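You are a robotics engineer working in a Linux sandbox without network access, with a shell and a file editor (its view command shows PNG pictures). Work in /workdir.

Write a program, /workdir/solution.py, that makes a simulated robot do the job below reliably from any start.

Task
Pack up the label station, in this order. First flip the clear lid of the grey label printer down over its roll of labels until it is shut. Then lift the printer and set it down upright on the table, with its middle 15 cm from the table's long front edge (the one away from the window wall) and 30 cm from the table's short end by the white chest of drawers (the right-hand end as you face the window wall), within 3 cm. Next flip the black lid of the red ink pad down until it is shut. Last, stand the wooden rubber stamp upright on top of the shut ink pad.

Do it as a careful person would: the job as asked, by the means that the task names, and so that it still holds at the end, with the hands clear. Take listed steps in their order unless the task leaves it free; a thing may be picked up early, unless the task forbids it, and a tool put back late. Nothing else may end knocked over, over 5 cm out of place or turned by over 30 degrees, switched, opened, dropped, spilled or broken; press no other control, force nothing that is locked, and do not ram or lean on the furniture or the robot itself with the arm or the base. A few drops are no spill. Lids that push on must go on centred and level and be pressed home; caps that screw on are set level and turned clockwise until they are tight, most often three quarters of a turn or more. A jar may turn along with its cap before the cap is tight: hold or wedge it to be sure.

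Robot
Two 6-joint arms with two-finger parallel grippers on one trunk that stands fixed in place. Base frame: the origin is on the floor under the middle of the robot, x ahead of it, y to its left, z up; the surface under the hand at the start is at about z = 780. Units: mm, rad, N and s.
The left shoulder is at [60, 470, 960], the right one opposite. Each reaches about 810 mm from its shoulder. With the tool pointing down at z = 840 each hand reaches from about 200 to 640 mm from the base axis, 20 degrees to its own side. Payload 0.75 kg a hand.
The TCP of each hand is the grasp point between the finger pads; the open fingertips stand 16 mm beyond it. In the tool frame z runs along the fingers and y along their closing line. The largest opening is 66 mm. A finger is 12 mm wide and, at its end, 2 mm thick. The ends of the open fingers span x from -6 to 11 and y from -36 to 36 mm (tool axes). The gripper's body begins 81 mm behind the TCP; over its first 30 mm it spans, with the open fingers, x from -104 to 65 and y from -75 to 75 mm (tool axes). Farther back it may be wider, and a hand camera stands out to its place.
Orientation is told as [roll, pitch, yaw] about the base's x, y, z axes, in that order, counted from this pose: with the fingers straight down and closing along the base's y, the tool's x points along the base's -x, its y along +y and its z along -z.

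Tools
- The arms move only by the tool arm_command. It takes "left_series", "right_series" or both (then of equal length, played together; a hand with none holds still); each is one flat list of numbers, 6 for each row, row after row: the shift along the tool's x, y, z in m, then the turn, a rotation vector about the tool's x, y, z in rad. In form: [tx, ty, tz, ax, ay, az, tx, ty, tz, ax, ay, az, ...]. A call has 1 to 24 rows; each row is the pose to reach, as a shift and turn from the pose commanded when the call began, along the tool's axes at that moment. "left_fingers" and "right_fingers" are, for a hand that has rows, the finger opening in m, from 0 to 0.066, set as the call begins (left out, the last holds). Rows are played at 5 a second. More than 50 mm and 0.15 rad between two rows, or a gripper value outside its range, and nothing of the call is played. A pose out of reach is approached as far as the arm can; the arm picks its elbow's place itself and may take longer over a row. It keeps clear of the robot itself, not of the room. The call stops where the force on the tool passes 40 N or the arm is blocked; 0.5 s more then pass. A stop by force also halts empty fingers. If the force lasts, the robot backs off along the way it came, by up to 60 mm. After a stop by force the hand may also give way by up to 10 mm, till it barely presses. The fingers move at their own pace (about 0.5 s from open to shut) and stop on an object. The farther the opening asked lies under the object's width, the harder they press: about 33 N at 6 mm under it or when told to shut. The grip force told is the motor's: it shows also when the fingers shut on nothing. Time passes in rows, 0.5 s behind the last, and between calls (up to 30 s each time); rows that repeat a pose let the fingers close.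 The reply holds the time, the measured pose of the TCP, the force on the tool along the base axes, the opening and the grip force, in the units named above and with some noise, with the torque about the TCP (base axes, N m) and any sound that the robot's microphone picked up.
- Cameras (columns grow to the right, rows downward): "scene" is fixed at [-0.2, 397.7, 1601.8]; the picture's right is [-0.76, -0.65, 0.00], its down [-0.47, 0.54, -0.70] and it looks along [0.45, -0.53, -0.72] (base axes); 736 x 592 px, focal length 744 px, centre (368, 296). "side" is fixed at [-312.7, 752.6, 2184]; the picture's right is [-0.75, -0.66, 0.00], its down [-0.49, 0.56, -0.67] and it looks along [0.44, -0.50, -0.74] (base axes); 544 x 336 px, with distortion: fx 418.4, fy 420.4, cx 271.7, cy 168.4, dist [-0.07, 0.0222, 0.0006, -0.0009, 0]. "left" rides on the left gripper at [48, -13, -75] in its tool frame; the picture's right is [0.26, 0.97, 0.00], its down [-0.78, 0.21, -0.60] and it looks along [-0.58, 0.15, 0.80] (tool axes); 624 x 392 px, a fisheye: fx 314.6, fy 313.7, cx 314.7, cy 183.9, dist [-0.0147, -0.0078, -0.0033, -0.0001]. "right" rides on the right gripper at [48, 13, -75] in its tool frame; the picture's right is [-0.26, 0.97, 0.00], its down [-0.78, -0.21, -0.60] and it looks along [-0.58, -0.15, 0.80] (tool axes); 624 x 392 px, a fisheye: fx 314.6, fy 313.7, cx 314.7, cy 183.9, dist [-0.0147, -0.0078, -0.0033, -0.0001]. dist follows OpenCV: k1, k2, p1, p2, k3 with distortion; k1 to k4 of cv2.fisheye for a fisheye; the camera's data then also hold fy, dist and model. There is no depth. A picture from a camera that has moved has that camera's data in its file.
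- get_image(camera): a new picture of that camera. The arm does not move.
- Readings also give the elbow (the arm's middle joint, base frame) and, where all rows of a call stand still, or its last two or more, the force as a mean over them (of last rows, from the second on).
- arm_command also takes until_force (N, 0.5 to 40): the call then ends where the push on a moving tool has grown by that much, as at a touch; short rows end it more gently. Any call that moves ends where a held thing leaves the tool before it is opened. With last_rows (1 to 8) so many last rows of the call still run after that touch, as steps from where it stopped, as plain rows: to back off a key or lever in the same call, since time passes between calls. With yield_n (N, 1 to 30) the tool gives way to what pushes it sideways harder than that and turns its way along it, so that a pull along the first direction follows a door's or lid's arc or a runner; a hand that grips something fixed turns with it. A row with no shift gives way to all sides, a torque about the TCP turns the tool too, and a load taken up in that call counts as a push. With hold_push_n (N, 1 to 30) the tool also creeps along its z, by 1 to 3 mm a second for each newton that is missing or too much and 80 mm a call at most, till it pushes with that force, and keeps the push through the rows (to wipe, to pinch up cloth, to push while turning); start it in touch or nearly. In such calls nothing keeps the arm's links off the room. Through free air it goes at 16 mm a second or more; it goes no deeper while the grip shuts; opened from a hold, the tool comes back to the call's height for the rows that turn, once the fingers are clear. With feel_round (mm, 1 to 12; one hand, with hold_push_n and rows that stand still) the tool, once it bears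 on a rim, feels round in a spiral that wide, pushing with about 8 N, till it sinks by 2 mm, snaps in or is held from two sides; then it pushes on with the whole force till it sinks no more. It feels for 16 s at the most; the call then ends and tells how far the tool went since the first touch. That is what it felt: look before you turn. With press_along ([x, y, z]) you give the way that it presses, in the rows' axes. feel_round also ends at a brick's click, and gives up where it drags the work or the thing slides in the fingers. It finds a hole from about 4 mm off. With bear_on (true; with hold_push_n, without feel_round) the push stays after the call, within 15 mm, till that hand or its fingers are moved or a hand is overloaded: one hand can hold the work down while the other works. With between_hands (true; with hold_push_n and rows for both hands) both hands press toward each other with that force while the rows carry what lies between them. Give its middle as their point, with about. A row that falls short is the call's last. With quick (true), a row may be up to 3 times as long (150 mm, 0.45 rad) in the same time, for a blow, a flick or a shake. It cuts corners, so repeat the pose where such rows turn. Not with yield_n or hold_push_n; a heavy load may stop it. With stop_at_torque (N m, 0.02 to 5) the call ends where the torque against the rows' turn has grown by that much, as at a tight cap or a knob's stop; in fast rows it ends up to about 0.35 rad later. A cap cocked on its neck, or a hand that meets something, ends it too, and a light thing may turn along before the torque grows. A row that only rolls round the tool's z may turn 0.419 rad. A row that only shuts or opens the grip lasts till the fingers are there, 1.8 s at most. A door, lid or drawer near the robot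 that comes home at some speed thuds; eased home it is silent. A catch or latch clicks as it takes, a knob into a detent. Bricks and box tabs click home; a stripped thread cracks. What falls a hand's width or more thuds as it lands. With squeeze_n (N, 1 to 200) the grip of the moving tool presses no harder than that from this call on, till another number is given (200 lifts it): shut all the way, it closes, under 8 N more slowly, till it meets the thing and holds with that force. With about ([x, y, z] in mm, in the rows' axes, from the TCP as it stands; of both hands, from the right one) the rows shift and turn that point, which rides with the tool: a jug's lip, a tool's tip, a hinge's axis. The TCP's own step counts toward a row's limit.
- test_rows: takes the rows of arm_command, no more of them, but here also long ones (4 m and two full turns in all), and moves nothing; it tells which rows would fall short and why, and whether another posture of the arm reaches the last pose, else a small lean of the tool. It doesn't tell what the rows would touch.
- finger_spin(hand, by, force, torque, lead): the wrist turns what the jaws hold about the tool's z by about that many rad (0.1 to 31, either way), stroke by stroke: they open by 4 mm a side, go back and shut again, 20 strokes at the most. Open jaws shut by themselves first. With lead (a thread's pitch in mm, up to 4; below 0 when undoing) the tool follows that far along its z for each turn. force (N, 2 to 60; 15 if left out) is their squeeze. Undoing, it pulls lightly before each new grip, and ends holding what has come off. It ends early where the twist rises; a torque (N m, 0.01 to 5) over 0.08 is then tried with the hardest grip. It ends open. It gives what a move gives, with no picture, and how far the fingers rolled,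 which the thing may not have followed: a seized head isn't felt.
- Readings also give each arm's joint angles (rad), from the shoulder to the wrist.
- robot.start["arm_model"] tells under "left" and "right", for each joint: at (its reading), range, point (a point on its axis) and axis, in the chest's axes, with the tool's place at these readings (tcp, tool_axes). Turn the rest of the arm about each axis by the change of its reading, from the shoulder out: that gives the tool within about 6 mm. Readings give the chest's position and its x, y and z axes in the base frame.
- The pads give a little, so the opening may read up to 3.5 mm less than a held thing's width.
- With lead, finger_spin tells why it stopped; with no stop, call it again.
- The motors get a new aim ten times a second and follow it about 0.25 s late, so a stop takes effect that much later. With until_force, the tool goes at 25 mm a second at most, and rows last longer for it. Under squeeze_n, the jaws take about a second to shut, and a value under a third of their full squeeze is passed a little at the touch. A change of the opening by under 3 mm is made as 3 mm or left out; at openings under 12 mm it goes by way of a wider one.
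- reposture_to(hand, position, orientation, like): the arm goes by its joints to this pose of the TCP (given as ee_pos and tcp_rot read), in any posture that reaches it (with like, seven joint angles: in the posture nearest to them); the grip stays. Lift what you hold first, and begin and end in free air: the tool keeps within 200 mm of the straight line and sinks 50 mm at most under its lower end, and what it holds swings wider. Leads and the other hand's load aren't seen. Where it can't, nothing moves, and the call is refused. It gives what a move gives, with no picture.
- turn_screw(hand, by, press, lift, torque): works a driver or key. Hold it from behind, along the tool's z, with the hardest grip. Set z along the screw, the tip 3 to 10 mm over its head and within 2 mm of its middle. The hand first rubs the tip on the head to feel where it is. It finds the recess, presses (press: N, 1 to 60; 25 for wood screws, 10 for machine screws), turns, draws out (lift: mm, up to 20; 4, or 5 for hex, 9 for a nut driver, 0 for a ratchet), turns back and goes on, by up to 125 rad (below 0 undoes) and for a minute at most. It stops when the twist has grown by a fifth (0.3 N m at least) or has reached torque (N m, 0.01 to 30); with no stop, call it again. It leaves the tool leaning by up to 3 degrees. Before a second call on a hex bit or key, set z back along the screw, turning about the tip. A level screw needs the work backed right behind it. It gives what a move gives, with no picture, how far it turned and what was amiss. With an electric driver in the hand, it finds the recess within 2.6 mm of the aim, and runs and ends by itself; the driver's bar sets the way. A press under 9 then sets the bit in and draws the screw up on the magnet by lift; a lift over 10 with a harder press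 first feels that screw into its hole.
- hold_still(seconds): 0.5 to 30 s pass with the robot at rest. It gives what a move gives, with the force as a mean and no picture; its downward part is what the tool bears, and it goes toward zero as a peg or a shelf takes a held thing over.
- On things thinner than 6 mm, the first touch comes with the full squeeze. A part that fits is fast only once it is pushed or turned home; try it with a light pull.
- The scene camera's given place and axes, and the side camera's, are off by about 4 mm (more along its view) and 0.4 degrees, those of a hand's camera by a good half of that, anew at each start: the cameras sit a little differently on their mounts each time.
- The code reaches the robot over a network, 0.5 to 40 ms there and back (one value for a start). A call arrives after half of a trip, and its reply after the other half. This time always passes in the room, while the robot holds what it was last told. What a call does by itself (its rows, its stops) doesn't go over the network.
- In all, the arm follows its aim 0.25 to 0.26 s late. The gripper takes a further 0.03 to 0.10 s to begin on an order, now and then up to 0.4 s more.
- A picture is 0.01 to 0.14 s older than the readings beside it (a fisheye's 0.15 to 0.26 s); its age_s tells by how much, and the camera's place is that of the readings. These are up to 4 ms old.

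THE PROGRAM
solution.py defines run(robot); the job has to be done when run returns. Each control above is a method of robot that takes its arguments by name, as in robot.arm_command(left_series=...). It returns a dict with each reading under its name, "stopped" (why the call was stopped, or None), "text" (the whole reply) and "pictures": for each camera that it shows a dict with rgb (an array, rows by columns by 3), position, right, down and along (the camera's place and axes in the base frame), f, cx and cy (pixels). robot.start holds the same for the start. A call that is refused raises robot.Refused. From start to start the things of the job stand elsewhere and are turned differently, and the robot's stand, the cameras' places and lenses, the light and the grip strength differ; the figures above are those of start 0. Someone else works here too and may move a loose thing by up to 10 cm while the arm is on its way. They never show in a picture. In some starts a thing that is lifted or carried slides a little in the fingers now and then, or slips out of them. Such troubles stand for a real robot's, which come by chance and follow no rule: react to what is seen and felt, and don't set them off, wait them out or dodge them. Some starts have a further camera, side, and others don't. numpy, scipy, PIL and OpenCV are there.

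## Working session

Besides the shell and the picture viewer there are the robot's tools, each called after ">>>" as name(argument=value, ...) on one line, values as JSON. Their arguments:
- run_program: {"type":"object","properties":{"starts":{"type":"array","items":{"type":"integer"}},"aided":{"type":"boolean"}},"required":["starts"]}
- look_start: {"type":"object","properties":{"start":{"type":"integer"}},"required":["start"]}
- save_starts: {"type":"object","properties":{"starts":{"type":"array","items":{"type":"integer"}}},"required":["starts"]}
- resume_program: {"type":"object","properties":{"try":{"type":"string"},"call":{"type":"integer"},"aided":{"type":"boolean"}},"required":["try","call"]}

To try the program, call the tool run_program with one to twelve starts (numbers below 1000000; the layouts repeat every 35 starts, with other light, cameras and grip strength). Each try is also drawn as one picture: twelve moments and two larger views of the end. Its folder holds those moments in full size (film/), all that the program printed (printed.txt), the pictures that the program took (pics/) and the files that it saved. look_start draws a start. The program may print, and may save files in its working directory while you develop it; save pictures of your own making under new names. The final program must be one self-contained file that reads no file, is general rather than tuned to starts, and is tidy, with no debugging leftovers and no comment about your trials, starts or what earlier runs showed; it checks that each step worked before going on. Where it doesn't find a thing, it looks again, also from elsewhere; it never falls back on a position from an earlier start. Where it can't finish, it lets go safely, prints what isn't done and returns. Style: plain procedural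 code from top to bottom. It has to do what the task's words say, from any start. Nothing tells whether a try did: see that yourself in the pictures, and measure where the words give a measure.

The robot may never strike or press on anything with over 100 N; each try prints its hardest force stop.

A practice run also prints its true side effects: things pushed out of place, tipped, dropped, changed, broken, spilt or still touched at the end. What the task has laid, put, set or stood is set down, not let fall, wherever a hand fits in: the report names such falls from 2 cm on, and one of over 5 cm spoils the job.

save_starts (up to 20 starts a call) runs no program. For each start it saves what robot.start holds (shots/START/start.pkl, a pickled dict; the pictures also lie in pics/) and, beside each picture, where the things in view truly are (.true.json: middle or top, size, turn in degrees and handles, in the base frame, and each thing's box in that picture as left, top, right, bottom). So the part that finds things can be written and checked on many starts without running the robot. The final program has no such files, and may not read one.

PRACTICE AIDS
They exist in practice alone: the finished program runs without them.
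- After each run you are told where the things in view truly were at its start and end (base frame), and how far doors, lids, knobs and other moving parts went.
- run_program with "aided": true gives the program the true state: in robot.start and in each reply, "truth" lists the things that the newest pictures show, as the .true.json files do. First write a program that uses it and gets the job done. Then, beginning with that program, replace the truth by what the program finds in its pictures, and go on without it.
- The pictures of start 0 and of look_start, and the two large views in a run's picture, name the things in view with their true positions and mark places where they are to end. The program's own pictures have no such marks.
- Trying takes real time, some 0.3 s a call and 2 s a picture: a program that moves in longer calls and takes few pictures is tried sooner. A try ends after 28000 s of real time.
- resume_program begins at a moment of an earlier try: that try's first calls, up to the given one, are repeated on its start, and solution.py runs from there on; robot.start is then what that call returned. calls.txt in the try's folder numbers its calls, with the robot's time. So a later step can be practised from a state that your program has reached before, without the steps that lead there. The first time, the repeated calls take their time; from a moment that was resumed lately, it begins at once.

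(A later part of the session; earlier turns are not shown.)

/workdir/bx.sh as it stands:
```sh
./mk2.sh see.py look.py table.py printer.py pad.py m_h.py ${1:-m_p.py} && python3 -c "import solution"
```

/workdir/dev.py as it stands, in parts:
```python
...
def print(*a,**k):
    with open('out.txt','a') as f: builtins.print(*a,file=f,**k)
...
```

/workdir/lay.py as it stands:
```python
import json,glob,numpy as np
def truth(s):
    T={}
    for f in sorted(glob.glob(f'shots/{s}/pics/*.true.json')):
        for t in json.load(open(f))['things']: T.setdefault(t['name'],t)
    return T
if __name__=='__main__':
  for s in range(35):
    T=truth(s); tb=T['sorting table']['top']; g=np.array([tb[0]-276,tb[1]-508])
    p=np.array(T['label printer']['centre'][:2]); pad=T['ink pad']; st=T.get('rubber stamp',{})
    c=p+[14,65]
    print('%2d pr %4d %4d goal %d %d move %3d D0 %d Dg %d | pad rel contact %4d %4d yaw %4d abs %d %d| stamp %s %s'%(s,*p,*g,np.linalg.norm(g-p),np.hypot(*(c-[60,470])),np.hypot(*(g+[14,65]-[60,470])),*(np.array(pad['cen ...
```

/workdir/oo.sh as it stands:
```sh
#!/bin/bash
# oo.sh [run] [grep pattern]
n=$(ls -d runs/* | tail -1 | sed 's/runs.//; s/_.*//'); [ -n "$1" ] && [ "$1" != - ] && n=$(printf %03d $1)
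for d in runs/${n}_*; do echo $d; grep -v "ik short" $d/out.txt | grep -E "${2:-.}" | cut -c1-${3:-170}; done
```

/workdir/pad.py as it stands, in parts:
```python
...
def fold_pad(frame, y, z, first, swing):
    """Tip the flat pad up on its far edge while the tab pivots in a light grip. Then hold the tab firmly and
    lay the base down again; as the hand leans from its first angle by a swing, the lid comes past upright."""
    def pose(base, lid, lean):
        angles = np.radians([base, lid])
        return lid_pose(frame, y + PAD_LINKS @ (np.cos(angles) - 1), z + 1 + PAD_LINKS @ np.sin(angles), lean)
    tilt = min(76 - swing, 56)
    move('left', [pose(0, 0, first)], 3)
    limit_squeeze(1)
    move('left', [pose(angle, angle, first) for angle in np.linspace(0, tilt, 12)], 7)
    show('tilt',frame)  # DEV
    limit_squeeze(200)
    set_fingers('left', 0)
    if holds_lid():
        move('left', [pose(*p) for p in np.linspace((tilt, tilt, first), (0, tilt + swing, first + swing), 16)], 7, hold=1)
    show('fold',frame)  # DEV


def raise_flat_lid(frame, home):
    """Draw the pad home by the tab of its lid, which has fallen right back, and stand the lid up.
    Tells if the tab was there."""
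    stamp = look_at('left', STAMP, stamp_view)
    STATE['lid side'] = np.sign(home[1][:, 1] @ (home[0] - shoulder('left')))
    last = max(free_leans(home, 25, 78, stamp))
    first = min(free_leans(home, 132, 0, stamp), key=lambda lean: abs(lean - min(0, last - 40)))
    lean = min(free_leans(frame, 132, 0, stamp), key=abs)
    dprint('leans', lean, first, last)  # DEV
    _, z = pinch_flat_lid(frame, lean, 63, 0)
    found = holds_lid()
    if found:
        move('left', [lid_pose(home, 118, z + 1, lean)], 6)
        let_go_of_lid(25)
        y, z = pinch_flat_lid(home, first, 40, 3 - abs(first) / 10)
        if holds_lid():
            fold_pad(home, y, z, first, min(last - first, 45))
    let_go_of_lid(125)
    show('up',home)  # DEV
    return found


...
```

```bash
cd /workdir && ./oo.sh - '^(a[0-9]|leans|in|shut|tilt|fold|up|  >>)' 150; for n in 88; do ./oo.sh $n '^(leans|tilt|fold|up)' 150 | head -40; done
```

```text
runs/095_start5051
leans 0 0 30
in tip    0  110    4 F  15 -23  -4 w 62.9 g 0.0 pad   -5  -11    7 (-148.0, 0) lid 178.0
shut tip    2  107    2 F  -9  13   9 w 31.0 g 32.9 pad   -4  -19    7 (-148.0, 0) lid 178.0
in tip    1  111    7 F  14 -23  -5 w 40.0 g 0.0 pad   -5  -11    7 (-148.0, 0) lid 178.0
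shut tip    2  114    2 F -10  13   7 w 31.0 g 33.0 pad   -5  -11    7 (-148.0, 0) lid 178.0
tilt tip   -0   67  107 F  12 -19  -4 w 31.9 g 2.7 pad   -7  -24   30 (-148.0, 45) lid 178.0
  >> ['stopped in row 4 (left hand): the held thing left the tool; the commanded pose is now the measured one']
fold tip   -1   66  108 F -10  14  -2 w 0.0 g 26.0 pad   -6  -37    7 (-128.0, 0) lid 178.0
up tip   -1   69  130 F  -2   1 -10 w 43.8 g 0.1 pad   -6  -37    7 (-128.0, 0) lid 178.0
runs/088_start5042
leans 0 0 50
tilt tip   -1   80   97 F   3  -1   2 w 10.6 g 0.1 pad   -5   -3    7 (-58.0, 0) lid 178.0
fold tip   -0   80   99 F  -4   4  -7 w 0.0 g 22.1 pad   -5   -3    7 (-58.0, 0) lid 178.0
up tip    1   81  129 F  -0   1 -10 w 44.6 g 0.1 pad   -5   -3    7 (-58.0, 0) lid 178.0
leans 0 0 50
tilt tip   -1   46  130 F  -0   0   1 w 3.0 g 0.1 pad   -4  -10    7 (-60.0, 0) lid 178.0
fold tip   -2   46  130 F   1  -2  -6 w 0.0 g 0.1 pad   -4  -10    7 (-60.0, 0) lid 178.0
up tip    1   46  130 F   5  -4   6 w 43.6 g 0.0 pad   -4  -10    7 (-60.0, 0) lid 178.0
leans 0 0 50
tilt tip   -2   45  131 F   1  -1  -9 w 31.7 g 2.0 pad   -3  -10   29 (-59.0, 44) lid 144.1
fold tip    1   19   88 F  -5  14   2 w 30.4 g 28.1 pad    1   11   13 (-58.0, 6) lid 59.1
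up tip   -1   19  125 F   1   2 -10 w 44.2 g 0.1 pad    3   10    7 (-58.0, 0) lid 53.8
runs/088_start5043
leans 0 0 50
tilt tip    0   37  129 F  -0   1 -10 w 31.8 g 2.5 pad    3    2   31 (-38.0, 47) lid 146.8
fold tip    2   13   82 F  -7  17   2 w 30.5 g 21.6 pad    4   21   12 (-37.0, 7) lid 61.6
up tip    2   13  126 F   0   2  -8 w 43.5 g 0.0 pad    4   21    7 (-37.0, 0) lid 56.7
runs/088_start5047
leans 0 -15 5
tilt tip   -2    9  150 F -12  19  -5 w 31.9 g 3.5 pad   -3  -12   40 (64.0, 76) lid 178.0
fold tip   -1   29   85 F -15  21  -2 w 30.5 g 28.4 pad   -3    6    7 (64.0, 0) lid 81.9
up tip   -2   28  127 F  -2   2  -8 w 44.3 g 0.1 pad   -3    6    7 (63.0, 0) lid 81.5
runs/088_start5053
leans 30 30 40
tilt tip    0   13  146 F  15 -16  -1 w 31.9 g 3.0 pad    6  -49   44 (-149.0, 63) lid 178.0
fold tip    0   47   86 F   5  -4   6 w 31.1 g 30.3 pad    6  -24    8 (-149.0, 1) lid 105.9
up tip   -1   46  122 F  -1   0  -9 w 44.0 g 0.0 pad    6  -24    7 (-149.0, 0) lid 178.0
leans 20 30 40
tilt tip   -1   10  147 F  14 -16  -2 w 31.9 g 3.2 pad    5  -35   36 (-149.0, 72) lid 178.0
fold tip   -1   44   89 F   5  -7   6 w 30.8 g 30.1 pad    5  -16    7 (-149.0, 0) lid 97.2
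up tip   -1   42  121 F  -2   2 -10 w 44.0 g 0.0 pad    5  -16    7 (-149.0, 0) lid 107.2
runs/088_start5063
leans 25 25 50
up tip   -1  111  116 F  -2   1  -9 w 44.0 g 0.0 pad  -12    1    7 (-71.0, 0) lid 178.0
leans 25 25 50
up tip    0  112  120 F  -3   2  -9 w 43.5 g 0.0 pad    9  -30    7 (-53.0, 0) lid 178.0
leans 5 25 50
tilt tip   -2   15  145 F  12 -17   5 w 31.6 g 2.6 pad   -5  -42   35 (-71.0, 66) lid 175.2
fold tip    0   28   93 F  -0   1   8 w 30.8 g 30.2 pad   -3  -19    9 (-71.0, 2) lid 84.5
```

```bash
cd /workdir && python3 - <<'P'
s=open('pad.py').read()
s=s.replace("tilt = min(76 - swing, 56)","tilt = min(82 - swing, 68)")
s=s.replace("key=lambda lean: abs(lean - min(0, last - 40)))","key=lambda lean: (abs(lean) < 15, abs(lean - last + 45)))")
open('pad.py','w').write(s)
P
./bx.sh
```

```text
(no output)
```

>>> resume_program(try="089_start5051", call=73, aided=true)

```text
start 5051: the program ran to its end; ended at 214 s after 72 calls; force stops 0; side effects: none; picture: runs/096_start5051/film.png
truly, at the start (base frame, mm): printer lid middle [464.0, -26.0, 890.0], turned to 105.0 degrees (shut 0.0, open 105.0); label printer middle [316.0, -26.0, 820.0], turned -90.0 degrees; sorting table top [656.0, 258.0, 780.0], turned -90.0 degrees; ink pad lid middle [320.0, 79.0, 822.0], turned to 100.3 degrees (shut 0.0, open 178.0); rubber stamp middle [287.0, 280.0, 819.0], turned 30.0 degrees; ink pad middle [295.0, 120.0, 787.0], turned -148.0 degrees; printer lid latch middle [303.0, -71.0, 864.0], slid to -0.0 (shut 0.0, open 6.0); print key middle [268.0, -66.0, 858.0], slid to -0.0 (shut 0.0, open 3.0); label roll middle [360.0, -26.0, 828.0], turned 0.0 degrees; printer power switch middle [267.0, 14.0, 859.0], turned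 to -12.0 degrees (shut -12.0, open 12.0); parcel scale tare button middle [605.0, -101.0, 809.0], slid to -0.0 (shut 0.0, open 2.0); delivery card middle [580.0, -260.0, 780.0], turned -90.0 degrees; mailing bag middle [615.0, 241.0, 793.0], turned -164.0 degrees
truly, at the end (base frame, mm): printer lid middle [426.0, -240.0, 868.0], turned to 0.1 degrees (shut 0.0, open 105.0); label printer middle [371.0, -240.0, 820.0], turned -91.0 degrees; sorting table top [656.0, 258.0, 780.0], turned -90.0 degrees; ink pad lid middle [311.0, 93.0, 821.0], turned to 106.4 degrees (shut 0.0, open 178.0); rubber stamp middle [287.0, 280.0, 819.0], turned 30.0 degrees; ink pad middle [284.0, 137.0, 787.0], turned -149.0 degrees; printer lid latch middle [358.0, -285.0, 864.0], slid to -0.0 (shut 0.0, open 6.0); print key middle [323.0, -279.0, 858.0], slid to -0.0 (shut 0.0, open 3.0); printer power switch middle [323.0, -199.0, 859.0], turned to -12.0 degrees (shut -12.0, open 12.0); label roll middle [432.0, -238.0, 828.0], turned 179.0 degrees; mailing bag middle [615.0, 241.0, 793.0], turned -164.0 degrees; parcel scale tare button middle [605.0, -101.0, 809.0], slid to -0.0 (shut 0.0, open 2.0); delivery card middle [580.0, -260.0, 780.0], turned -90.0 degrees; parcel scale middle [720.0, -20.0, 794.0], turned -90.0 degrees
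truly, parts that move: printer lid turns from 0 (shut) to 105 (open) degrees: 105 at the start, 0.1 to 105 on the way, 0.1 at the end; ink pad lid turns from 0 (shut) to 178 (open) degrees: 100.3 at the start, 100.3 to 178 on the way, 106.4 at the end; printer lid latch slides from 0 (shut) to 6 (open) mm: -0 at the start, -0 to -0 on the way, -0 at the end; print key slides from 0 (shut) to 3 (open) mm: -0 at the start, -0 to -0 on the way, -0 at the end; printer power switch turns from -12 (shut) to 12 (open) degrees: -12 at the start, -12 to -12 on the way, -12 at the end; parcel scale tare button slides from 0 (shut) to 2 (open) mm: -0 at the start, -0 to -0 on the way, -0 at the end
```

```bash
cd /workdir && ./oo.sh - '^(a[0-9]|leans|in|shut|tilt|fold|up|  >>)' 150
```

```text
runs/096_start5051
leans 0 15 30
in tip    1  112    3 F  15 -23  -4 w 62.9 g 0.2 pad   -6  -10    7 (-148.0, 0) lid 178.0
shut tip    4  111    2 F   6 -14   6 w 31.0 g 32.9 pad   -5  -13    7 (-149.0, 0) lid 177.9
in tip   -0  114   13 F  12 -19  -5 w 40.0 g 0.0 pad   -6   -9    7 (-148.0, 0) lid 178.0
shut tip    3  113    6 F   2  -7  10 w 31.0 g 33.4 pad   -6  -12    7 (-149.0, 1) lid 178.0
tilt tip   -1   18  137 F   8 -15  -3 w 31.9 g 3.0 pad   -7  -44   35 (-148.0, 63) lid 178.0
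fold tip   -1   47   87 F   7 -10  11 w 31.0 g 29.6 pad   -6  -25    7 (-149.0, 0) lid 105.1
up tip   -1   40  116 F  -0   0 -10 w 43.8 g 0.0 pad   -6  -30    7 (-149.0, 0) lid 106.4
```

```bash
cd /workdir && python3 - <<'P'
s=open('pad.py').read()
s=s.replace("tilt = min(82 - swing, 68)","tilt = min(88 - swing, 70)")
s=s.replace("""    Tells if the tab was there.\"\"\"""","""    Leaning fingers cover more of the tab than upright ones. Tells if the tab was there.\"\"\"""")
open('pad.py','w').write(s)
P
mkdir -p old/c3 && cp arm.py see.py look.py table.py printer.py pad.py main.py old/c3/ && ./b.sh && echo ok
```

```text
ok
```

>>> run_program(starts=[5070,5071,5072,5073,5074,5075,5076,5077,5078,5079,5080,5081])

```text
start 5070: the program ran to its end; ended at 124 s after 79 calls; force stops 0; side effects: none; picture: runs/097_start5070/film.png
truly, at the start (base frame, mm): printer lid middle [533.0, -219.0, 890.0], turned to 105.0 degrees (shut 0.0, open 105.0); label printer middle [385.0, -219.0, 820.0], turned -90.0 degrees; sorting table top [656.0, 258.0, 780.0], turned -90.0 degrees; ink pad lid middle [333.0, 202.0, 822.0], turned to 100.3 degrees (shut 0.0, open 178.0); rubber stamp middle [303.0, 350.0, 819.0], turned -145.0 degrees; ink pad middle [375.0, 179.0, 787.0], turned 62.0 degrees; printer power switch middle [336.0, -179.0, 859.0], turned to -12.0 degrees (shut -12.0, open 12.0); print key middle [337.0, -259.0, 858.0], slid to -0.0 (shut 0.0, open 3.0); printer lid latch middle [372.0, -264.0, 864.0], slid to -0.0 (shut 0.0, open 6.0)
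truly, at the end (base frame, mm): printer lid middle [427.0, -251.0, 868.0], turned to 0.3 degrees (shut 0.0, open 105.0); label printer middle [372.0, -251.0, 820.0], turned -90.0 degrees; sorting table top [656.0, 258.0, 780.0], turned -90.0 degrees; ink pad lid middle [374.0, 179.0, 794.0], turned to -0.0 degrees (shut 0.0, open 178.0); rubber stamp middle [374.0, 178.0, 835.0], turned -162.0 degrees; ink pad middle [375.0, 179.0, 787.0], turned 62.0 degrees; printer lid latch middle [359.0, -296.0, 864.0], slid to -0.0 (shut 0.0, open 6.0); print key middle [323.0, -290.0, 858.0], slid to -0.0 (shut 0.0, open 3.0); printer power switch middle [323.0, -210.0, 859.0], turned to -12.0 degrees (shut -12.0, open 12.0); label roll middle [433.0, -251.0, 828.0], turned 180.0 degrees; mailing bag middle [647.0, 475.0, 795.0], turned -70.0 degrees; delivery card middle [580.0, -260.0, 780.0], turned -90.0 degrees
truly, parts that move: printer lid turns from 0 (shut) to 105 (open) degrees: 105 at the start, -0 to 105 on the way, 0.3 at the end; ink pad lid turns from 0 (shut) to 178 (open) degrees: 100.3 at the start, -0 to 100.3 on the way, -0 at the end; printer power switch turns from -12 (shut) to 12 (open) degrees: -12 at the start, -12 to -12 on the way, -12 at the end; print key slides from 0 (shut) to 3 (open) mm: -0 at the start, -0 to -0 on the way, -0 at the end; printer lid latch slides from 0 (shut) to 6 (open) mm: -0 at the start, -0 to 1.7 on the way, -0 at the end; parcel scale tare button slides from 0 (shut) to 2 (open) mm: -0 at the start, -0 to -0 on the way, -0 at the end; scanner trigger slides from 0 (shut) to 4 (open) mm: -0 at the start, -0 to -0 on the way, -0 at the end
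The label station is packed up.

start 5071: the program ran to its end; ended at 152 s after 92 calls; force stops 0; side effects: none; picture: runs/097_start5071/film.png
truly, at the start (base frame, mm): printer lid middle [459.0, -46.0, 890.0], turned to 105.0 degrees (shut 0.0, open 105.0); label printer middle [311.0, -46.0, 820.0], turned -90.0 degrees; sorting table top [656.0, 308.0, 780.0], turned -90.0 degrees; ink pad lid middle [350.0, 58.0, 822.0], turned to 100.3 degrees (shut 0.0, open 178.0); rubber stamp middle [332.0, 274.0, 819.0], turned 99.0 degrees; ink pad middle [358.0, 106.0, 787.0], turned 171.0 degrees; printer power switch middle [262.0, -6.0, 859.0], turned to -12.0 degrees (shut -12.0, open 12.0); printer lid latch middle [298.0, -91.0, 864.0], slid to -0.0 (shut 0.0, open 6.0); print key middle [263.0, -86.0, 858.0], slid to -0.0 (shut 0.0, open 3.0); label roll middle [355.0, -46.0, 828.0], turned 0.0 degrees
truly, at the end (base frame, mm): printer lid middle [437.0, -205.0, 868.0], turned to 0.3 degrees (shut 0.0, open 105.0); label printer middle [382.0, -205.0, 820.0], turned -89.0 degrees; sorting table top [656.0, 308.0, 780.0], turned -90.0 degrees; ink pad lid middle [357.0, 105.0, 794.0], turned to -0.0 degrees (shut 0.0, open 178.0); rubber stamp middle [362.0, 109.0, 835.0], turned 84.0 degrees; ink pad middle [358.0, 106.0, 787.0], turned 171.0 degrees; printer lid latch middle [370.0, -251.0, 864.0], slid to -0.0 (shut 0.0, open 6.0); print key middle [334.0, -246.0, 858.0], slid to -0.0 (shut 0.0, open 3.0); printer power switch middle [333.0, -166.0, 859.0], turned to -12.0 degrees (shut -12.0, open 12.0); label roll middle [443.0, -202.0, 828.0], turned -179.0 degrees; mailing bag middle [647.0, 525.0, 795.0], turned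 -70.0 degrees; delivery card middle [580.0, -210.0, 780.0], turned -90.0 degrees; mailing bag middle [615.0, 291.0, 793.0], turned -164.0 degrees
truly, parts that move: printer lid turns from 0 (shut) to 105 (open) degrees: 105 at the start, -0 to 105 on the way, 0.3 at the end; ink pad lid turns from 0 (shut) to 178 (open) degrees: 100.3 at the start, -0 to 100.3 on the way, -0 at the end; printer power switch turns from -12 (shut) to 12 (open) degrees: -12 at the start, -12 to -12 on the way, -12 at the end; printer lid latch slides from 0 (shut) to 6 (open) mm: -0 at the start, -0 to 0.4 on the way, -0 at the end; print key slides from 0 (shut) to 3 (open) mm: -0 at the start, -0 to -0 on the way, -0 at the end; parcel scale tare button slides from 0 (shut) to 2 (open) mm: -0 at the start, -0 to -0 on the way, -0 at the end
The label station is packed up.

start 5072: the program ran to its end; ended at 149 s after 88 calls; force stops 0; side effects: none; picture: runs/097_start5072/film.png
truly, at the start (base frame, mm): printer lid middle [531.0, -87.0, 890.0], turned to 105.0 degrees (shut 0.0, open 105.0); label printer middle [383.0, -87.0, 820.0], turned -90.0 degrees; sorting table top [706.0, 208.0, 780.0], turned -90.0 degrees; ink pad lid middle [432.0, 166.0, 822.0], turned to 100.3 degrees (shut 0.0, open 178.0); rubber stamp middle [386.0, 233.0, 819.0], turned 163.0 degrees; ink pad middle [442.0, 118.0, 787.0], turned 12.0 degrees; printer power switch middle [334.0, -47.0, 859.0], turned to -12.0 degrees (shut -12.0, open 12.0); print key middle [335.0, -127.0, 858.0], slid to -0.0 (shut 0.0, open 3.0); printer lid latch middle [370.0, -132.0, 864.0], slid to -0.0 (shut 0.0, open 6.0); label roll middle [427.0, -87.0, 828.0], turned 0.0 degrees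; mailing bag middle [665.0, 191.0, 793.0], turned -164.0 degrees
truly, at the end (base frame, mm): printer lid middle [477.0, -306.0, 868.0], turned to 0.3 degrees (shut 0.0, open 105.0); label printer middle [422.0, -307.0, 820.0], turned -89.0 degrees; sorting table top [706.0, 208.0, 780.0], turned -90.0 degrees; ink pad lid middle [441.0, 119.0, 794.0], turned to -0.0 degrees (shut 0.0, open 178.0); rubber stamp middle [446.0, 121.0, 835.0], turned 157.0 degrees; ink pad middle [442.0, 118.0, 787.0], turned 12.0 degrees; print key middle [375.0, -347.0, 858.0], slid to -0.0 (shut 0.0, open 3.0); printer lid latch middle [410.0, -352.0, 864.0], slid to -0.0 (shut 0.0, open 6.0); printer power switch middle [373.0, -267.0, 859.0], turned to -12.0 degrees (shut -12.0, open 12.0); label roll middle [468.0, -303.0, 828.0], turned 1.0 degrees; delivery card middle [630.0, -310.0, 780.0], turned -90.0 degrees
truly, parts that move: printer lid turns from 0 (shut) to 105 (open) degrees: 105 at the start, -0 to 105 on the way, 0.3 at the end; ink pad lid turns from 0 (shut) to 178 (open) degrees: 100.3 at the start, -0 to 100.3 on the way, -0 at the end; printer power switch turns from -12 (shut) to 12 (open) degrees: -12 at the start, -12 to -12 on the way, -12 at the end; print key slides from 0 (shut) to 3 (open) mm: -0 at the start, -0 to -0 on the way, -0 at the end; printer lid latch slides from 0 (shut) to 6 (open) mm: -0 at the start, -0 to 2.1 on the way, -0 at the end; parcel scale tare button slides from 0 (shut) to 2 (open) mm: -0 at the start, -0 to -0 on the way, -0 at the end
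The label station is packed up.

start 5073: the program ran to its end; ended at 120 s after 70 calls; force stops 0; side effects: none; picture: runs/097_start5073/film.png
truly, at the start (base frame, mm): printer lid middle [550.0, -131.0, 890.0], turned to 105.0 degrees (shut 0.0, open 105.0); label printer middle [402.0, -131.0, 820.0], turned -90.0 degrees; sorting table top [706.0, 307.0, 780.0], turned -90.0 degrees; ink pad lid middle [313.0, 127.0, 822.0], turned to 100.3 degrees (shut 0.0, open 178.0); rubber stamp middle [352.0, 293.0, 819.0], turned -98.0 degrees; ink pad middle [361.0, 132.0, 787.0], turned 97.0 degrees; printer power switch middle [353.0, -91.0, 859.0], turned to -12.0 degrees (shut -12.0, open 12.0); print key middle [354.0, -171.0, 858.0], slid to -0.0 (shut 0.0, open 3.0); label roll middle [446.0, -131.0, 828.0], turned 0.0 degrees; printer lid latch middle [389.0, -176.0, 864.0], slid to -0.0 (shut 0.0, open 6.0)
truly, at the end (base frame, mm): printer lid middle [475.0, -194.0, 868.0], turned to 0.2 degrees (shut 0.0, open 105.0); label printer middle [420.0, -194.0, 820.0], turned -90.0 degrees; sorting table top [706.0, 307.0, 780.0], turned -90.0 degrees; ink pad lid middle [360.0, 132.0, 794.0], turned to -0.0 degrees (shut 0.0, open 178.0); rubber stamp middle [360.0, 127.0, 835.0], turned -115.0 degrees; ink pad middle [361.0, 132.0, 787.0], turned 97.0 degrees; print key middle [372.0, -234.0, 858.0], slid to -0.0 (shut 0.0, open 3.0); printer lid latch middle [407.0, -239.0, 864.0], slid to -0.0 (shut 0.0, open 6.0); printer power switch middle [371.0, -154.0, 859.0], turned to -12.0 degrees (shut -12.0, open 12.0); label roll middle [481.0, -194.0, 828.0], turned 180.0 degrees
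truly, parts that move: printer lid turns from 0 (shut) to 105 (open) degrees: 105 at the start, -0 to 105 on the way, 0.2 at the end; ink pad lid turns from 0 (shut) to 178 (open) degrees: 100.3 at the start, -0 to 100.3 on the way, -0 at the end; printer power switch turns from -12 (shut) to 12 (open) degrees: -12 at the start, -12 to -12 on the way, -12 at the end; print key slides from 0 (shut) to 3 (open) mm: -0 at the start, -0 to -0 on the way, -0 at the end; printer lid latch slides from 0 (shut) to 6 (open) mm: -0 at the start, -0 to 1.6 on the way, -0 at the end; parcel scale tare button slides from 0 (shut) to 2 (open) mm: -0 at the start, -0 to -0 on the way, -0 at the end
The label station is packed up.

start 5074: the program ran to its end; ended at 390 s after 222 calls; force stops 2, the hardest at 40 N; side effects: none; picture: runs/097_start5074/film.png
truly, at the start (base frame, mm): printer lid middle [575.0, -103.0, 890.0], turned to 105.0 degrees (shut 0.0, open 105.0); label printer middle [427.0, -103.0, 820.0], turned -90.0 degrees; sorting table top [656.0, 208.0, 780.0], turned -90.0 degrees; ink pad lid middle [388.0, 83.0, 822.0], turned to 100.3 degrees (shut 0.0, open 178.0); rubber stamp middle [317.0, 255.0, 819.0], turned -93.0 degrees; ink pad middle [363.0, 124.0, 787.0], turned -149.0 degrees; printer power switch middle [378.0, -63.0, 859.0], turned to -12.0 degrees (shut -12.0, open 12.0); print key middle [379.0, -143.0, 858.0], slid to -0.0 (shut 0.0, open 3.0); printer lid latch middle [414.0, -148.0, 864.0], slid to -0.0 (shut 0.0, open 6.0); label roll middle [471.0, -103.0, 828.0], turned 0.0 degrees; mailing bag middle [615.0, 191.0, 793.0], turned -164.0 degrees
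truly, at the end (base frame, mm): printer lid middle [431.0, -303.0, 868.0], turned to -0.0 degrees (shut 0.0, open 105.0); label printer middle [376.0, -302.0, 820.0], turned -90.0 degrees; sorting table top [656.0, 208.0, 780.0], turned -90.0 degrees; ink pad lid middle [361.0, 142.0, 794.0], turned to -0.0 degrees (shut 0.0, open 178.0); rubber stamp middle [362.0, 143.0, 835.0], turned -101.0 degrees; ink pad middle [360.0, 142.0, 787.0], turned -149.0 degrees; printer lid latch middle [363.0, -347.0, 864.0], slid to -0.0 (shut 0.0, open 6.0); print key middle [328.0, -342.0, 858.0], slid to -0.0 (shut 0.0, open 3.0); printer power switch middle [328.0, -262.0, 859.0], turned to -12.0 degrees (shut -12.0, open 12.0); label roll middle [437.0, -300.0, 828.0], turned 180.0 degrees; delivery card middle [580.0, -310.0, 780.0], turned -90.0 degrees; mailing bag middle [647.0, 425.0, 795.0], turned -70.0 degrees
truly, parts that move: printer lid turns from 0 (shut) to 105 (open) degrees: 105 at the start, -0 to 105 on the way, -0 at the end; ink pad lid turns from 0 (shut) to 178 (open) degrees: 100.3 at the start, -0 to 178 on the way, -0 at the end; printer power switch turns from -12 (shut) to 12 (open) degrees: -12 at the start, -12 to -12 on the way, -12 at the end; print key slides from 0 (shut) to 3 (open) mm: -0 at the start, -0 to -0 on the way, -0 at the end; printer lid latch slides from 0 (shut) to 6 (open) mm: -0 at the start, -0 to 1.2 on the way, -0 at the end; parcel scale tare button slides from 0 (shut) to 2 (open) mm: -0 at the start, -0 to -0 on the way, -0 at the end; booking dial turns from -45 (shut) to 45 (open) degrees: 45 at the start, 45 to 45 on the way, 45 at the end; clear key slides from 0 (shut) to 3 (open) mm: -0 at the start, -0 to -0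 on the way, -0 at the end
The label station is packed up.

start 5075: the program ran to its end; ended at 121 s after 73 calls; force stops 0; side effects: none; picture: runs/097_start5075/film.png
truly, at the start (base frame, mm): printer lid middle [517.0, -136.0, 890.0], turned to 105.0 degrees (shut 0.0, open 105.0); label printer middle [369.0, -136.0, 820.0], turned -90.0 degrees; sorting table top [706.0, 257.0, 780.0], turned -90.0 degrees; ink pad lid middle [421.0, 45.0, 822.0], turned to 100.3 degrees (shut 0.0, open 178.0); rubber stamp middle [492.0, 267.0, 819.0], turned 118.0 degrees; ink pad middle [389.0, 82.0, 787.0], turned -139.0 degrees; printer power switch middle [320.0, -96.0, 859.0], turned to -12.0 degrees (shut -12.0, open 12.0); label roll middle [413.0, -136.0, 828.0], turned 0.0 degrees; print key middle [321.0, -176.0, 858.0], slid to -0.0 (shut 0.0, open 3.0); printer lid latch middle [356.0, -181.0, 864.0], slid to -0.0 (shut 0.0, open 6.0); mailing bag middle [665.0, 241.0, 793.0], turned -164.0 degrees
truly, at the end (base frame, mm): printer lid middle [478.0, -252.0, 868.0], turned to 0.0 degrees (shut 0.0, open 105.0); label printer middle [423.0, -252.0, 820.0], turned -90.0 degrees; sorting table top [706.0, 257.0, 780.0], turned -90.0 degrees; ink pad lid middle [390.0, 81.0, 794.0], turned to -0.0 degrees (shut 0.0, open 178.0); rubber stamp middle [390.0, 82.0, 835.0], turned 93.0 degrees; ink pad middle [389.0, 81.0, 787.0], turned -139.0 degrees; print key middle [375.0, -292.0, 858.0], slid to -0.0 (shut 0.0, open 3.0); printer lid latch middle [410.0, -297.0, 864.0], slid to -0.0 (shut 0.0, open 6.0); printer power switch middle [375.0, -212.0, 859.0], turned to -12.0 degrees (shut -12.0, open 12.0); label roll middle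 [478.0, -252.0, 828.0], turned 180.0 degrees
truly, parts that move: printer lid turns from 0 (shut) to 105 (open) degrees: 105 at the start, -0 to 105 on the way, 0 at the end; ink pad lid turns from 0 (shut) to 178 (open) degrees: 100.3 at the start, -0 to 100.3 on the way, -0 at the end; printer power switch turns from -12 (shut) to 12 (open) degrees: -12 at the start, -12 to -12 on the way, -12 at the end; print key slides from 0 (shut) to 3 (open) mm: -0 at the start, -0 to -0 on the way, -0 at the end; printer lid latch slides from 0 (shut) to 6 (open) mm: -0 at the start, -0 to 2.9 on the way, -0 at the end; parcel scale tare button slides from 0 (shut) to 2 (open) mm: -0 at the start, -0 to -0 on the way, -0 at the end
The label station is packed up.

start 5076: the program ran to its end; ended at 157 s after 95 calls; force stops 0; side effects: none; picture: runs/097_start5076/film.png
truly, at the start (base frame, mm): printer lid middle [582.0, -67.0, 890.0], turned to 105.0 degrees (shut 0.0, open 105.0); label printer middle [434.0, -67.0, 820.0], turned -90.0 degrees; sorting table top [706.0, 258.0, 780.0], turned -90.0 degrees; ink pad lid middle [358.0, 158.0, 822.0], turned to 100.3 degrees (shut 0.0, open 178.0); rubber stamp middle [522.0, 164.0, 819.0], turned -88.0 degrees; ink pad middle [383.0, 117.0, 787.0], turned 31.0 degrees; printer power switch middle [385.0, -27.0, 859.0], turned to -12.0 degrees (shut -12.0, open 12.0); print key middle [386.0, -107.0, 858.0], slid to -0.0 (shut 0.0, open 3.0); printer lid latch middle [421.0, -112.0, 864.0], slid to -0.0 (shut 0.0, open 6.0); label roll middle [478.0, -67.0, 828.0], turned 0.0 degrees
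truly, at the end (base frame, mm): printer lid middle [466.0, -240.0, 868.0], turned to 0.2 degrees (shut 0.0, open 105.0); label printer middle [411.0, -239.0, 820.0], turned -90.0 degrees; sorting table top [706.0, 258.0, 780.0], turned -90.0 degrees; ink pad lid middle [382.0, 118.0, 794.0], turned to -0.0 degrees (shut 0.0, open 178.0); rubber stamp middle [380.0, 116.0, 835.0], turned -102.0 degrees; ink pad middle [383.0, 117.0, 787.0], turned 31.0 degrees; print key middle [363.0, -279.0, 858.0], slid to -0.0 (shut 0.0, open 3.0); printer lid latch middle [398.0, -284.0, 864.0], slid to -0.0 (shut 0.0, open 6.0); printer power switch middle [363.0, -199.0, 859.0], turned to -12.0 degrees (shut -12.0, open 12.0); label roll middle [455.0, -237.0, 828.0], turned 0.0 degrees
truly, parts that move: printer lid turns from 0 (shut) to 105 (open) degrees: 105 at the start, -0 to 105 on the way, 0.2 at the end; ink pad lid turns from 0 (shut) to 178 (open) degrees: 100.3 at the start, -0 to 100.3 on the way, -0 at the end; printer power switch turns from -12 (shut) to 12 (open) degrees: -12 at the start, -12 to -12 on the way, -12 at the end; print key slides from 0 (shut) to 3 (open) mm: -0 at the start, -0 to -0 on the way, -0 at the end; printer lid latch slides from 0 (shut) to 6 (open) mm: -0 at the start, -0 to 2.7 on the way, -0 at the end; parcel scale tare button slides from 0 (shut) to 2 (open) mm: -0 at the start, -0 to -0 on the way, -0 at the end; clear key slides from 0 (shut) to 3 (open) mm: -0 at the start, -0 to -0 on the way, -0 at the end
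The label station is packed up.

start 5077: the program ran to its end; ended at 190 s after 118 calls; force stops 0; side effects: none; picture: runs/097_start5077/film.png
truly, at the start (base frame, mm): printer lid middle [559.0, -88.0, 890.0], turned to 105.0 degrees (shut 0.0, open 105.0); label printer middle [411.0, -88.0, 820.0], turned -90.0 degrees; sorting table top [656.0, 308.0, 780.0], turned -90.0 degrees; ink pad lid middle [363.0, 214.0, 822.0], turned to 100.3 degrees (shut 0.0, open 178.0); rubber stamp middle [272.0, 399.0, 819.0], turned -124.0 degrees; ink pad middle [323.0, 187.0, 787.0], turned -56.0 degrees; printer power switch middle [362.0, -48.0, 859.0], turned to -12.0 degrees (shut -12.0, open 12.0); print key middle [363.0, -128.0, 858.0], slid to -0.0 (shut 0.0, open 3.0); printer lid latch middle [398.0, -133.0, 864.0], slid to -0.0 (shut 0.0, open 6.0); label roll middle [455.0, -88.0, 828.0], turned 0.0 degrees; mailing bag middle [615.0, 291.0, 793.0], turned -164.0 degrees
truly, at the end (base frame, mm): printer lid middle [417.0, -192.0, 868.0], turned to 0.2 degrees (shut 0.0, open 105.0); label printer middle [362.0, -192.0, 820.0], turned -90.0 degrees; sorting table top [656.0, 308.0, 780.0], turned -90.0 degrees; ink pad lid middle [345.0, 175.0, 794.0], turned to -0.0 degrees (shut 0.0, open 178.0); rubber stamp middle [347.0, 172.0, 835.0], turned -152.0 degrees; ink pad middle [344.0, 174.0, 787.0], turned -60.0 degrees; printer lid latch middle [349.0, -237.0, 864.0], slid to -0.0 (shut 0.0, open 6.0); print key middle [314.0, -232.0, 858.0], slid to -0.0 (shut 0.0, open 3.0); printer power switch middle [313.0, -152.0, 859.0], turned to -12.0 degrees (shut -12.0, open 12.0); label roll middle [423.0, -189.0, 828.0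], turned -180.0 degrees; mailing bag middle [647.0, 525.0, 795.0], turned -70.0 degrees; mailing bag middle [615.0, 291.0, 793.0], turned -164.0 degrees; delivery card middle [580.0, -210.0, 780.0], turned -90.0 degrees
truly, parts that move: printer lid turns from 0 (shut) to 105 (open) degrees: 105 at the start, -0 to 105 on the way, 0.2 at the end; ink pad lid turns from 0 (shut) to 178 (open) degrees: 100.3 at the start, -0 to 100.3 on the way, -0 at the end; printer power switch turns from -12 (shut) to 12 (open) degrees: -12 at the start, -12 to -12 on the way, -12 at the end; print key slides from 0 (shut) to 3 (open) mm: -0 at the start, -0 to -0 on the way, -0 at the end; printer lid latch slides from 0 (shut) to 6 (open) mm: -0 at the start, -0 to 3.1 on the way, -0 at the end; parcel scale tare button slides from 0 (shut) to 2 (open) mm: -0 at the start, -0 to -0 on the way, -0 at the end; clear key slides from 0 (shut) to 3 (open) mm: -0 at the start, -0 to -0 on the way, -0 at the end; booking dial turns from -45 (shut) to 45 (open) degrees: 45 at the start, 45 to 45 on the way, 45 at the end
The label station is packed up.

start 5078: the program ran to its end; ended at 161 s after 99 calls; force stops 0; side effects: none; picture: runs/097_start5078/film.png
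truly, at the start (base frame, mm): printer lid middle [550.0, -68.0, 890.0], turned to 105.0 degrees (shut 0.0, open 105.0); label printer middle [402.0, -68.0, 820.0], turned -90.0 degrees; sorting table top [706.0, 307.0, 780.0], turned -90.0 degrees; ink pad lid middle [382.0, 201.0, 822.0], turned to 100.3 degrees (shut 0.0, open 178.0); rubber stamp middle [427.0, 405.0, 819.0], turned 173.0 degrees; ink pad middle [354.0, 161.0, 787.0], turned -36.0 degrees; printer power switch middle [353.0, -28.0, 859.0], turned to -12.0 degrees (shut -12.0, open 12.0); print key middle [354.0, -108.0, 858.0], slid to -0.0 (shut 0.0, open 3.0); printer lid latch middle [389.0, -113.0, 864.0], slid to -0.0 (shut 0.0, open 6.0); label roll middle [446.0, -68.0, 828.0], turned 0.0 degrees
truly, at the end (base frame, mm): printer lid middle [479.0, -195.0, 868.0], turned to 0.0 degrees (shut 0.0, open 105.0); label printer middle [424.0, -195.0, 820.0], turned -90.0 degrees; sorting table top [706.0, 307.0, 780.0], turned -90.0 degrees; ink pad lid middle [354.0, 162.0, 794.0], turned to -0.0 degrees (shut 0.0, open 178.0); rubber stamp middle [356.0, 158.0, 835.0], turned 136.0 degrees; ink pad middle [354.0, 161.0, 787.0], turned -36.0 degrees; print key middle [376.0, -235.0, 858.0], slid to -0.0 (shut 0.0, open 3.0); printer lid latch middle [411.0, -240.0, 864.0], slid to -0.0 (shut 0.0, open 6.0); printer power switch middle [376.0, -155.0, 859.0], turned to -12.0 degrees (shut -12.0, open 12.0); label roll middle [485.0, -195.0, 828.0], turned 180.0 degrees
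truly, parts that move: printer lid turns from 0 (shut) to 105 (open) degrees: 105 at the start, -0 to 105 on the way, 0 at the end; ink pad lid turns from 0 (shut) to 178 (open) degrees: 100.3 at the start, -0 to 100.3 on the way, -0 at the end; printer power switch turns from -12 (shut) to 12 (open) degrees: -12 at the start, -12 to -12 on the way, -12 at the end; print key slides from 0 (shut) to 3 (open) mm: -0 at the start, -0 to -0 on the way, -0 at the end; printer lid latch slides from 0 (shut) to 6 (open) mm: -0 at the start, -0 to 2.8 on the way, -0 at the end; parcel scale tare button slides from 0 (shut) to 2 (open) mm: -0 at the start, -0 to -0 on the way, -0 at the end; clear key slides from 0 (shut) to 3 (open) mm: -0 at the start, -0 to -0 on the way, -0 at the end
The label station is packed up.

start 5079: the program ran to its end; ended at 124 s after 73 calls; force stops 0; side effects: none; picture: runs/097_start5079/film.png
truly, at the start (base frame, mm): printer lid middle [598.0, -220.0, 890.0], turned to 105.0 degrees (shut 0.0, open 105.0); label printer middle [450.0, -220.0, 820.0], turned -90.0 degrees; sorting table top [706.0, 208.0, 780.0], turned -90.0 degrees; ink pad lid middle [366.0, 38.0, 822.0], turned to 100.3 degrees (shut 0.0, open 178.0); rubber stamp middle [519.0, 235.0, 819.0], turned -107.0 degrees; ink pad middle [414.0, 41.0, 787.0], turned 93.0 degrees; printer power switch middle [401.0, -180.0, 859.0], turned to -12.0 degrees (shut -12.0, open 12.0); print key middle [402.0, -260.0, 858.0], slid to -0.0 (shut 0.0, open 3.0); printer lid latch middle [437.0, -265.0, 864.0], slid to -0.0 (shut 0.0, open 6.0); label roll middle [494.0, -220.0, 828.0], turned 0.0 degrees
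truly, at the end (base frame, mm): printer lid middle [473.0, -287.0, 868.0], turned to 0.2 degrees (shut 0.0, open 105.0); label printer middle [418.0, -287.0, 820.0], turned -90.0 degrees; sorting table top [706.0, 208.0, 780.0], turned -90.0 degrees; ink pad lid middle [414.0, 41.0, 794.0], turned to -0.0 degrees (shut 0.0, open 178.0); rubber stamp middle [414.0, 36.0, 835.0], turned -133.0 degrees; ink pad middle [415.0, 41.0, 787.0], turned 93.0 degrees; print key middle [370.0, -327.0, 858.0], slid to -0.0 (shut 0.0, open 3.0); printer lid latch middle [405.0, -332.0, 864.0], slid to -0.0 (shut 0.0, open 6.0); printer power switch middle [369.0, -247.0, 859.0], turned to -12.0 degrees (shut -12.0, open 12.0); label roll middle [479.0, -287.0, 828.0], turned -180.0 degrees; delivery card middle [630.0, -310.0, 780.0], turned -90.0 degrees
truly, parts that move: printer lid turns from 0 (shut) to 105 (open) degrees: 105 at the start, -0 to 105 on the way, 0.2 at the end; ink pad lid turns from 0 (shut) to 178 (open) degrees: 100.3 at the start, -0 to 100.3 on the way, -0 at the end; printer power switch turns from -12 (shut) to 12 (open) degrees: -12 at the start, -12 to -12 on the way, -12 at the end; print key slides from 0 (shut) to 3 (open) mm: -0 at the start, -0 to -0 on the way, -0 at the end; printer lid latch slides from 0 (shut) to 6 (open) mm: -0 at the start, -0 to 3.8 on the way, -0 at the end; parcel scale tare button slides from 0 (shut) to 2 (open) mm: -0 at the start, -0 to -0 on the way, -0 at the end; clear key slides from 0 (shut) to 3 (open) mm: -0 at the start, -0 to -0 on the way, -0 at the end; booking dial turns from -45 (shut) to 45 (open) degrees: 45 at the start, 45 to 45 on the way, 45 at the end
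The label station is packed up.

start 5080: the program ran to its end; ended at 145 s after 85 calls; force stops 0; side effects: none; picture: runs/097_start5080/film.png
truly, at the start (base frame, mm): printer lid middle [500.0, -8.0, 890.0], turned to 105.0 degrees (shut 0.0, open 105.0); label printer middle [352.0, -8.0, 820.0], turned -90.0 degrees; sorting table top [656.0, 307.0, 780.0], turned -90.0 degrees; ink pad lid middle [253.0, 227.0, 822.0], turned to 100.3 degrees (shut 0.0, open 178.0); rubber stamp middle [286.0, 300.0, 819.0], turned -102.0 degrees; ink pad middle [276.0, 185.0, 787.0], turned 28.0 degrees; printer power switch middle [303.0, 32.0, 859.0], turned to -12.0 degrees (shut -12.0, open 12.0); print key middle [304.0, -48.0, 858.0], slid to -0.0 (shut 0.0, open 3.0); printer lid latch middle [339.0, -53.0, 864.0], slid to -0.0 (shut 0.0, open 6.0); label roll middle [396.0, -8.0, 828.0], turned 0.0 degrees
truly, at the end (base frame, mm): printer lid middle [433.0, -201.0, 868.0], turned to 0.2 degrees (shut 0.0, open 105.0); label printer middle [378.0, -201.0, 820.0], turned -90.0 degrees; sorting table top [656.0, 307.0, 780.0], turned -90.0 degrees; ink pad lid middle [276.0, 185.0, 794.0], turned to -0.0 degrees (shut 0.0, open 178.0); rubber stamp middle [272.0, 182.0, 835.0], turned -119.0 degrees; ink pad middle [276.0, 185.0, 787.0], turned 28.0 degrees; printer lid latch middle [365.0, -246.0, 864.0], slid to -0.0 (shut 0.0, open 6.0); print key middle [330.0, -241.0, 858.0], slid to -0.0 (shut 0.0, open 3.0); printer power switch middle [329.0, -161.0, 859.0], turned to -12.0 degrees (shut -12.0, open 12.0); label roll middle [422.0, -198.0, 828.0], turned 0.0 degrees; mailing bag middle [647.0, 525.0, 795.0], turned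 -70.0 degrees; mailing bag middle [615.0, 291.0, 793.0], turned -164.0 degrees; delivery card middle [580.0, -210.0, 780.0], turned -90.0 degrees
truly, parts that move: printer lid turns from 0 (shut) to 105 (open) degrees: 105 at the start, -0 to 105 on the way, 0.2 at the end; ink pad lid turns from 0 (shut) to 178 (open) degrees: 100.3 at the start, -0 to 100.3 on the way, -0 at the end; printer power switch turns from -12 (shut) to 12 (open) degrees: -12 at the start, -12 to -12 on the way, -12 at the end; print key slides from 0 (shut) to 3 (open) mm: -0 at the start, -0 to -0 on the way, -0 at the end; printer lid latch slides from 0 (shut) to 6 (open) mm: -0 at the start, -0 to 3.3 on the way, -0 at the end; parcel scale tare button slides from 0 (shut) to 2 (open) mm: -0 at the start, -0 to -0 on the way, -0 at the end
The label station is packed up.

start 5081: the program ran to its end; ended at 190 s after 109 calls; force stops 0; side effects: none; picture: runs/097_start5081/film.png
truly, at the start (base frame, mm): printer lid middle [592.0, -71.0, 890.0], turned to 105.0 degrees (shut 0.0, open 105.0); label printer middle [444.0, -71.0, 820.0], turned -90.0 degrees; sorting table top [756.0, 258.0, 780.0], turned -90.0 degrees; ink pad lid middle [472.0, 38.0, 822.0], turned to 100.3 degrees (shut 0.0, open 178.0); rubber stamp middle [524.0, 258.0, 819.0], turned -112.0 degrees; ink pad middle [497.0, 79.0, 787.0], turned 149.0 degrees; printer power switch middle [395.0, -31.0, 859.0], turned to -12.0 degrees (shut -12.0, open 12.0); print key middle [396.0, -111.0, 858.0], slid to -0.0 (shut 0.0, open 3.0); printer lid latch middle [431.0, -116.0, 864.0], slid to -0.0 (shut 0.0, open 6.0); label roll middle [488.0, -71.0, 828.0], turned 0.0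 degrees
truly, at the end (base frame, mm): printer lid middle [530.0, -251.0, 868.0], turned to 0.0 degrees (shut 0.0, open 105.0); label printer middle [475.0, -251.0, 820.0], turned -90.0 degrees; sorting table top [756.0, 258.0, 780.0], turned -90.0 degrees; ink pad lid middle [496.0, 78.0, 794.0], turned to -0.0 degrees (shut 0.0, open 178.0); rubber stamp middle [499.0, 79.0, 835.0], turned -128.0 degrees; ink pad middle [497.0, 79.0, 787.0], turned 149.0 degrees; print key middle [427.0, -292.0, 858.0], slid to -0.0 (shut 0.0, open 3.0); printer lid latch middle [462.0, -296.0, 864.0], slid to -0.0 (shut 0.0, open 6.0); printer power switch middle [426.0, -212.0, 859.0], turned to -12.0 degrees (shut -12.0, open 12.0); label roll middle [536.0, -248.0, 828.0], turned -180.0 degrees
truly, parts that move: printer lid turns from 0 (shut) to 105 (open) degrees: 105 at the start, -0 to 105 on the way, 0 at the end; ink pad lid turns from 0 (shut) to 178 (open) degrees: 100.3 at the start, -0 to 100.3 on the way, -0 at the end; printer power switch turns from -12 (shut) to 12 (open) degrees: -12 at the start, -12 to -12 on the way, -12 at the end; print key slides from 0 (shut) to 3 (open) mm: -0 at the start, -0 to -0 on the way, -0 at the end; printer lid latch slides from 0 (shut) to 6 (open) mm: -0 at the start, -0 to 2 on the way, -0 at the end; parcel scale tare button slides from 0 (shut) to 2 (open) mm: -0 at the start, -0 to -0 on the way, -0 at the end; clear key slides from 0 (shut) to 3 (open) mm: -0 at the start, -0 to -0 on the way, -0 at the end
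The label station is packed up.
```

```bash
cd /workdir && ls runs/097_start5076; cat > err.py <<'P'
import glob,re,sys,json,numpy as np
from lay import truth
R=[]
for d in sorted(sum([glob.glob('runs/%s_*'%a) for a in sys.argv[1:]],[])):
    try: L=open(d+'/out.txt').read().split('\n')
    except: continue
    s=int(d.split('start')[1])
    fs=sorted(glob.glob(d+'/*.txt'))
    g=[np.array(list(map(float,l.split()[1:3]))) for l in L if l.startswith('  goal')]
    p=[np.array(list(map(float,l.split()[1:3]))) for l in L if l.startswith('placed')]
    print(d,[f.split('/')[-1] for f in fs],g,p); break
P
python3 err.py 097; grep -v "ik short" runs/097_start5074/out.txt | awk '/pad  /{p=1} p' | grep -v "mount\|->\|stamp" | cut -c1-130 | head -40
```

```text
calls.txt
film
film.png
log.pkl
out.txt
pics
printed.txt
solution.py
runs/097_start5070 ['calls.txt', 'out.txt', 'printed.txt'] [array([ 380., -256.]), array([ 381., -255.])] [array([-1., -1.])]
  t103 scene pad     q0.91 at  369  127  780 yaw -149 lean 0.0 lid 100
  t107 left  pad     q0.93 at  368  134  769 yaw -149 lean 1.9 lid 100 zero  0.0  0.0  0.0  0.0  0.0  0.0
down   t113 tip  423   55  844 d537 e  0  -1   2 F  3  -3   6 lag  2  -9 -10 w0.0 g16 
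pushed t119 tip  369  148  814 d430 e  0   0  -2 F 12 -13  -5 lag  1  29 -10 w0.0 g16 
  t122 left  pad     q0.59 at  310   78  780 yaw -138 lean 0.0 lid 178 zero -0.0 -0.5 -0.4 -1.0 -1.1 -0.0
  t125 left  pad     q0.92 at  309   75  780 yaw -138 lean 0.0 lid 178 zero -0.0 -0.5 -0.4 -1.0 -1.1 -0.0
  >> ['stopped in row 10 (left hand): the force on the tool passed its limit at 40 N (the readings are from after the stop); the c
  >> ['stopped in row 8 (left hand): the force on the tool passed its limit at 40 N (the readings are from after the stop); the co
leans 10 15 50
table tip    0  134    8 w 62.9
in tip   -3  112   12 w 62.5
shut tip  -12  112    7 w 31.4
table tip   -0  136    9 w 40.1
in tip    1  110   13 w 40.3
shut tip   -9  108    8 w 0.0
up tip   -3  106  120 w 44.3
  t233 left  pad     q0.94 at  351  142  780 yaw -138 lean 0.0 lid 178 zero  0.0 -0.6 -0.5 -0.5 -0.7 -0.1
  t235 left  pad     q0.92 at  351  143  780 yaw -139 lean 0.0 lid 178 zero  0.0 -0.6 -0.5 -0.5 -0.7 -0.1
leans 0 15 50
table tip   -0  135    7 w 62.9
in tip   -0  110   13 w 63.1
shut tip   -8  110    7 w 31.4
table tip   -1  134   10 w 39.7
in tip    0  113   11 w 40.3
shut tip   -3  114    9 w 31.4
tilt tip    3   51  125 w 31.9
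fold tip    3   38   97 w 29.6
up tip    4   33  119 w 43.5
  t341 left  pad     q0.87 at  367  146  780 yaw -148 lean 0.0 lid 85 zero  0.0 -0.6 -0.5 -0.1 -0.4 -0.2
  t343 left  pad     q0.84 at  368  145  780 yaw -148 lean 0.0 lid 85 zero  0.0 -0.6 -0.5 -0.1 -0.4 -0.2
down   t349 tip  413   71  845 d532 e  1  -1   3 F  3  -3   7 lag -1 -18   5 w0.0 g16 
  >> ['heard: thud']
pushed t356 tip  357  160  812 d427 e  0  -2  -4 F  9 -11  -7 lag  1  31  -4 w0.0 g16 
  sight left ink pad none -1.00
  t358 left  pad     q0.90 at  367  145  780 yaw   31 lean 0.0 lid 0 zero  0.0 -0.6 -0.5 -0.1 -0.4 -0.2
pitch 88
knob   t369 tip    3   -3   48 d347 e -0  -1  -1 F -2   0   7 lag  1  -8  -4 w27.4 g20 
held   -1   -0   -5 0.41
set    t379 tip    3   -5   65 d453 e  0  -2   5 F  3  -1  13 lag -1 -18  -4 w27.4 g20 
```

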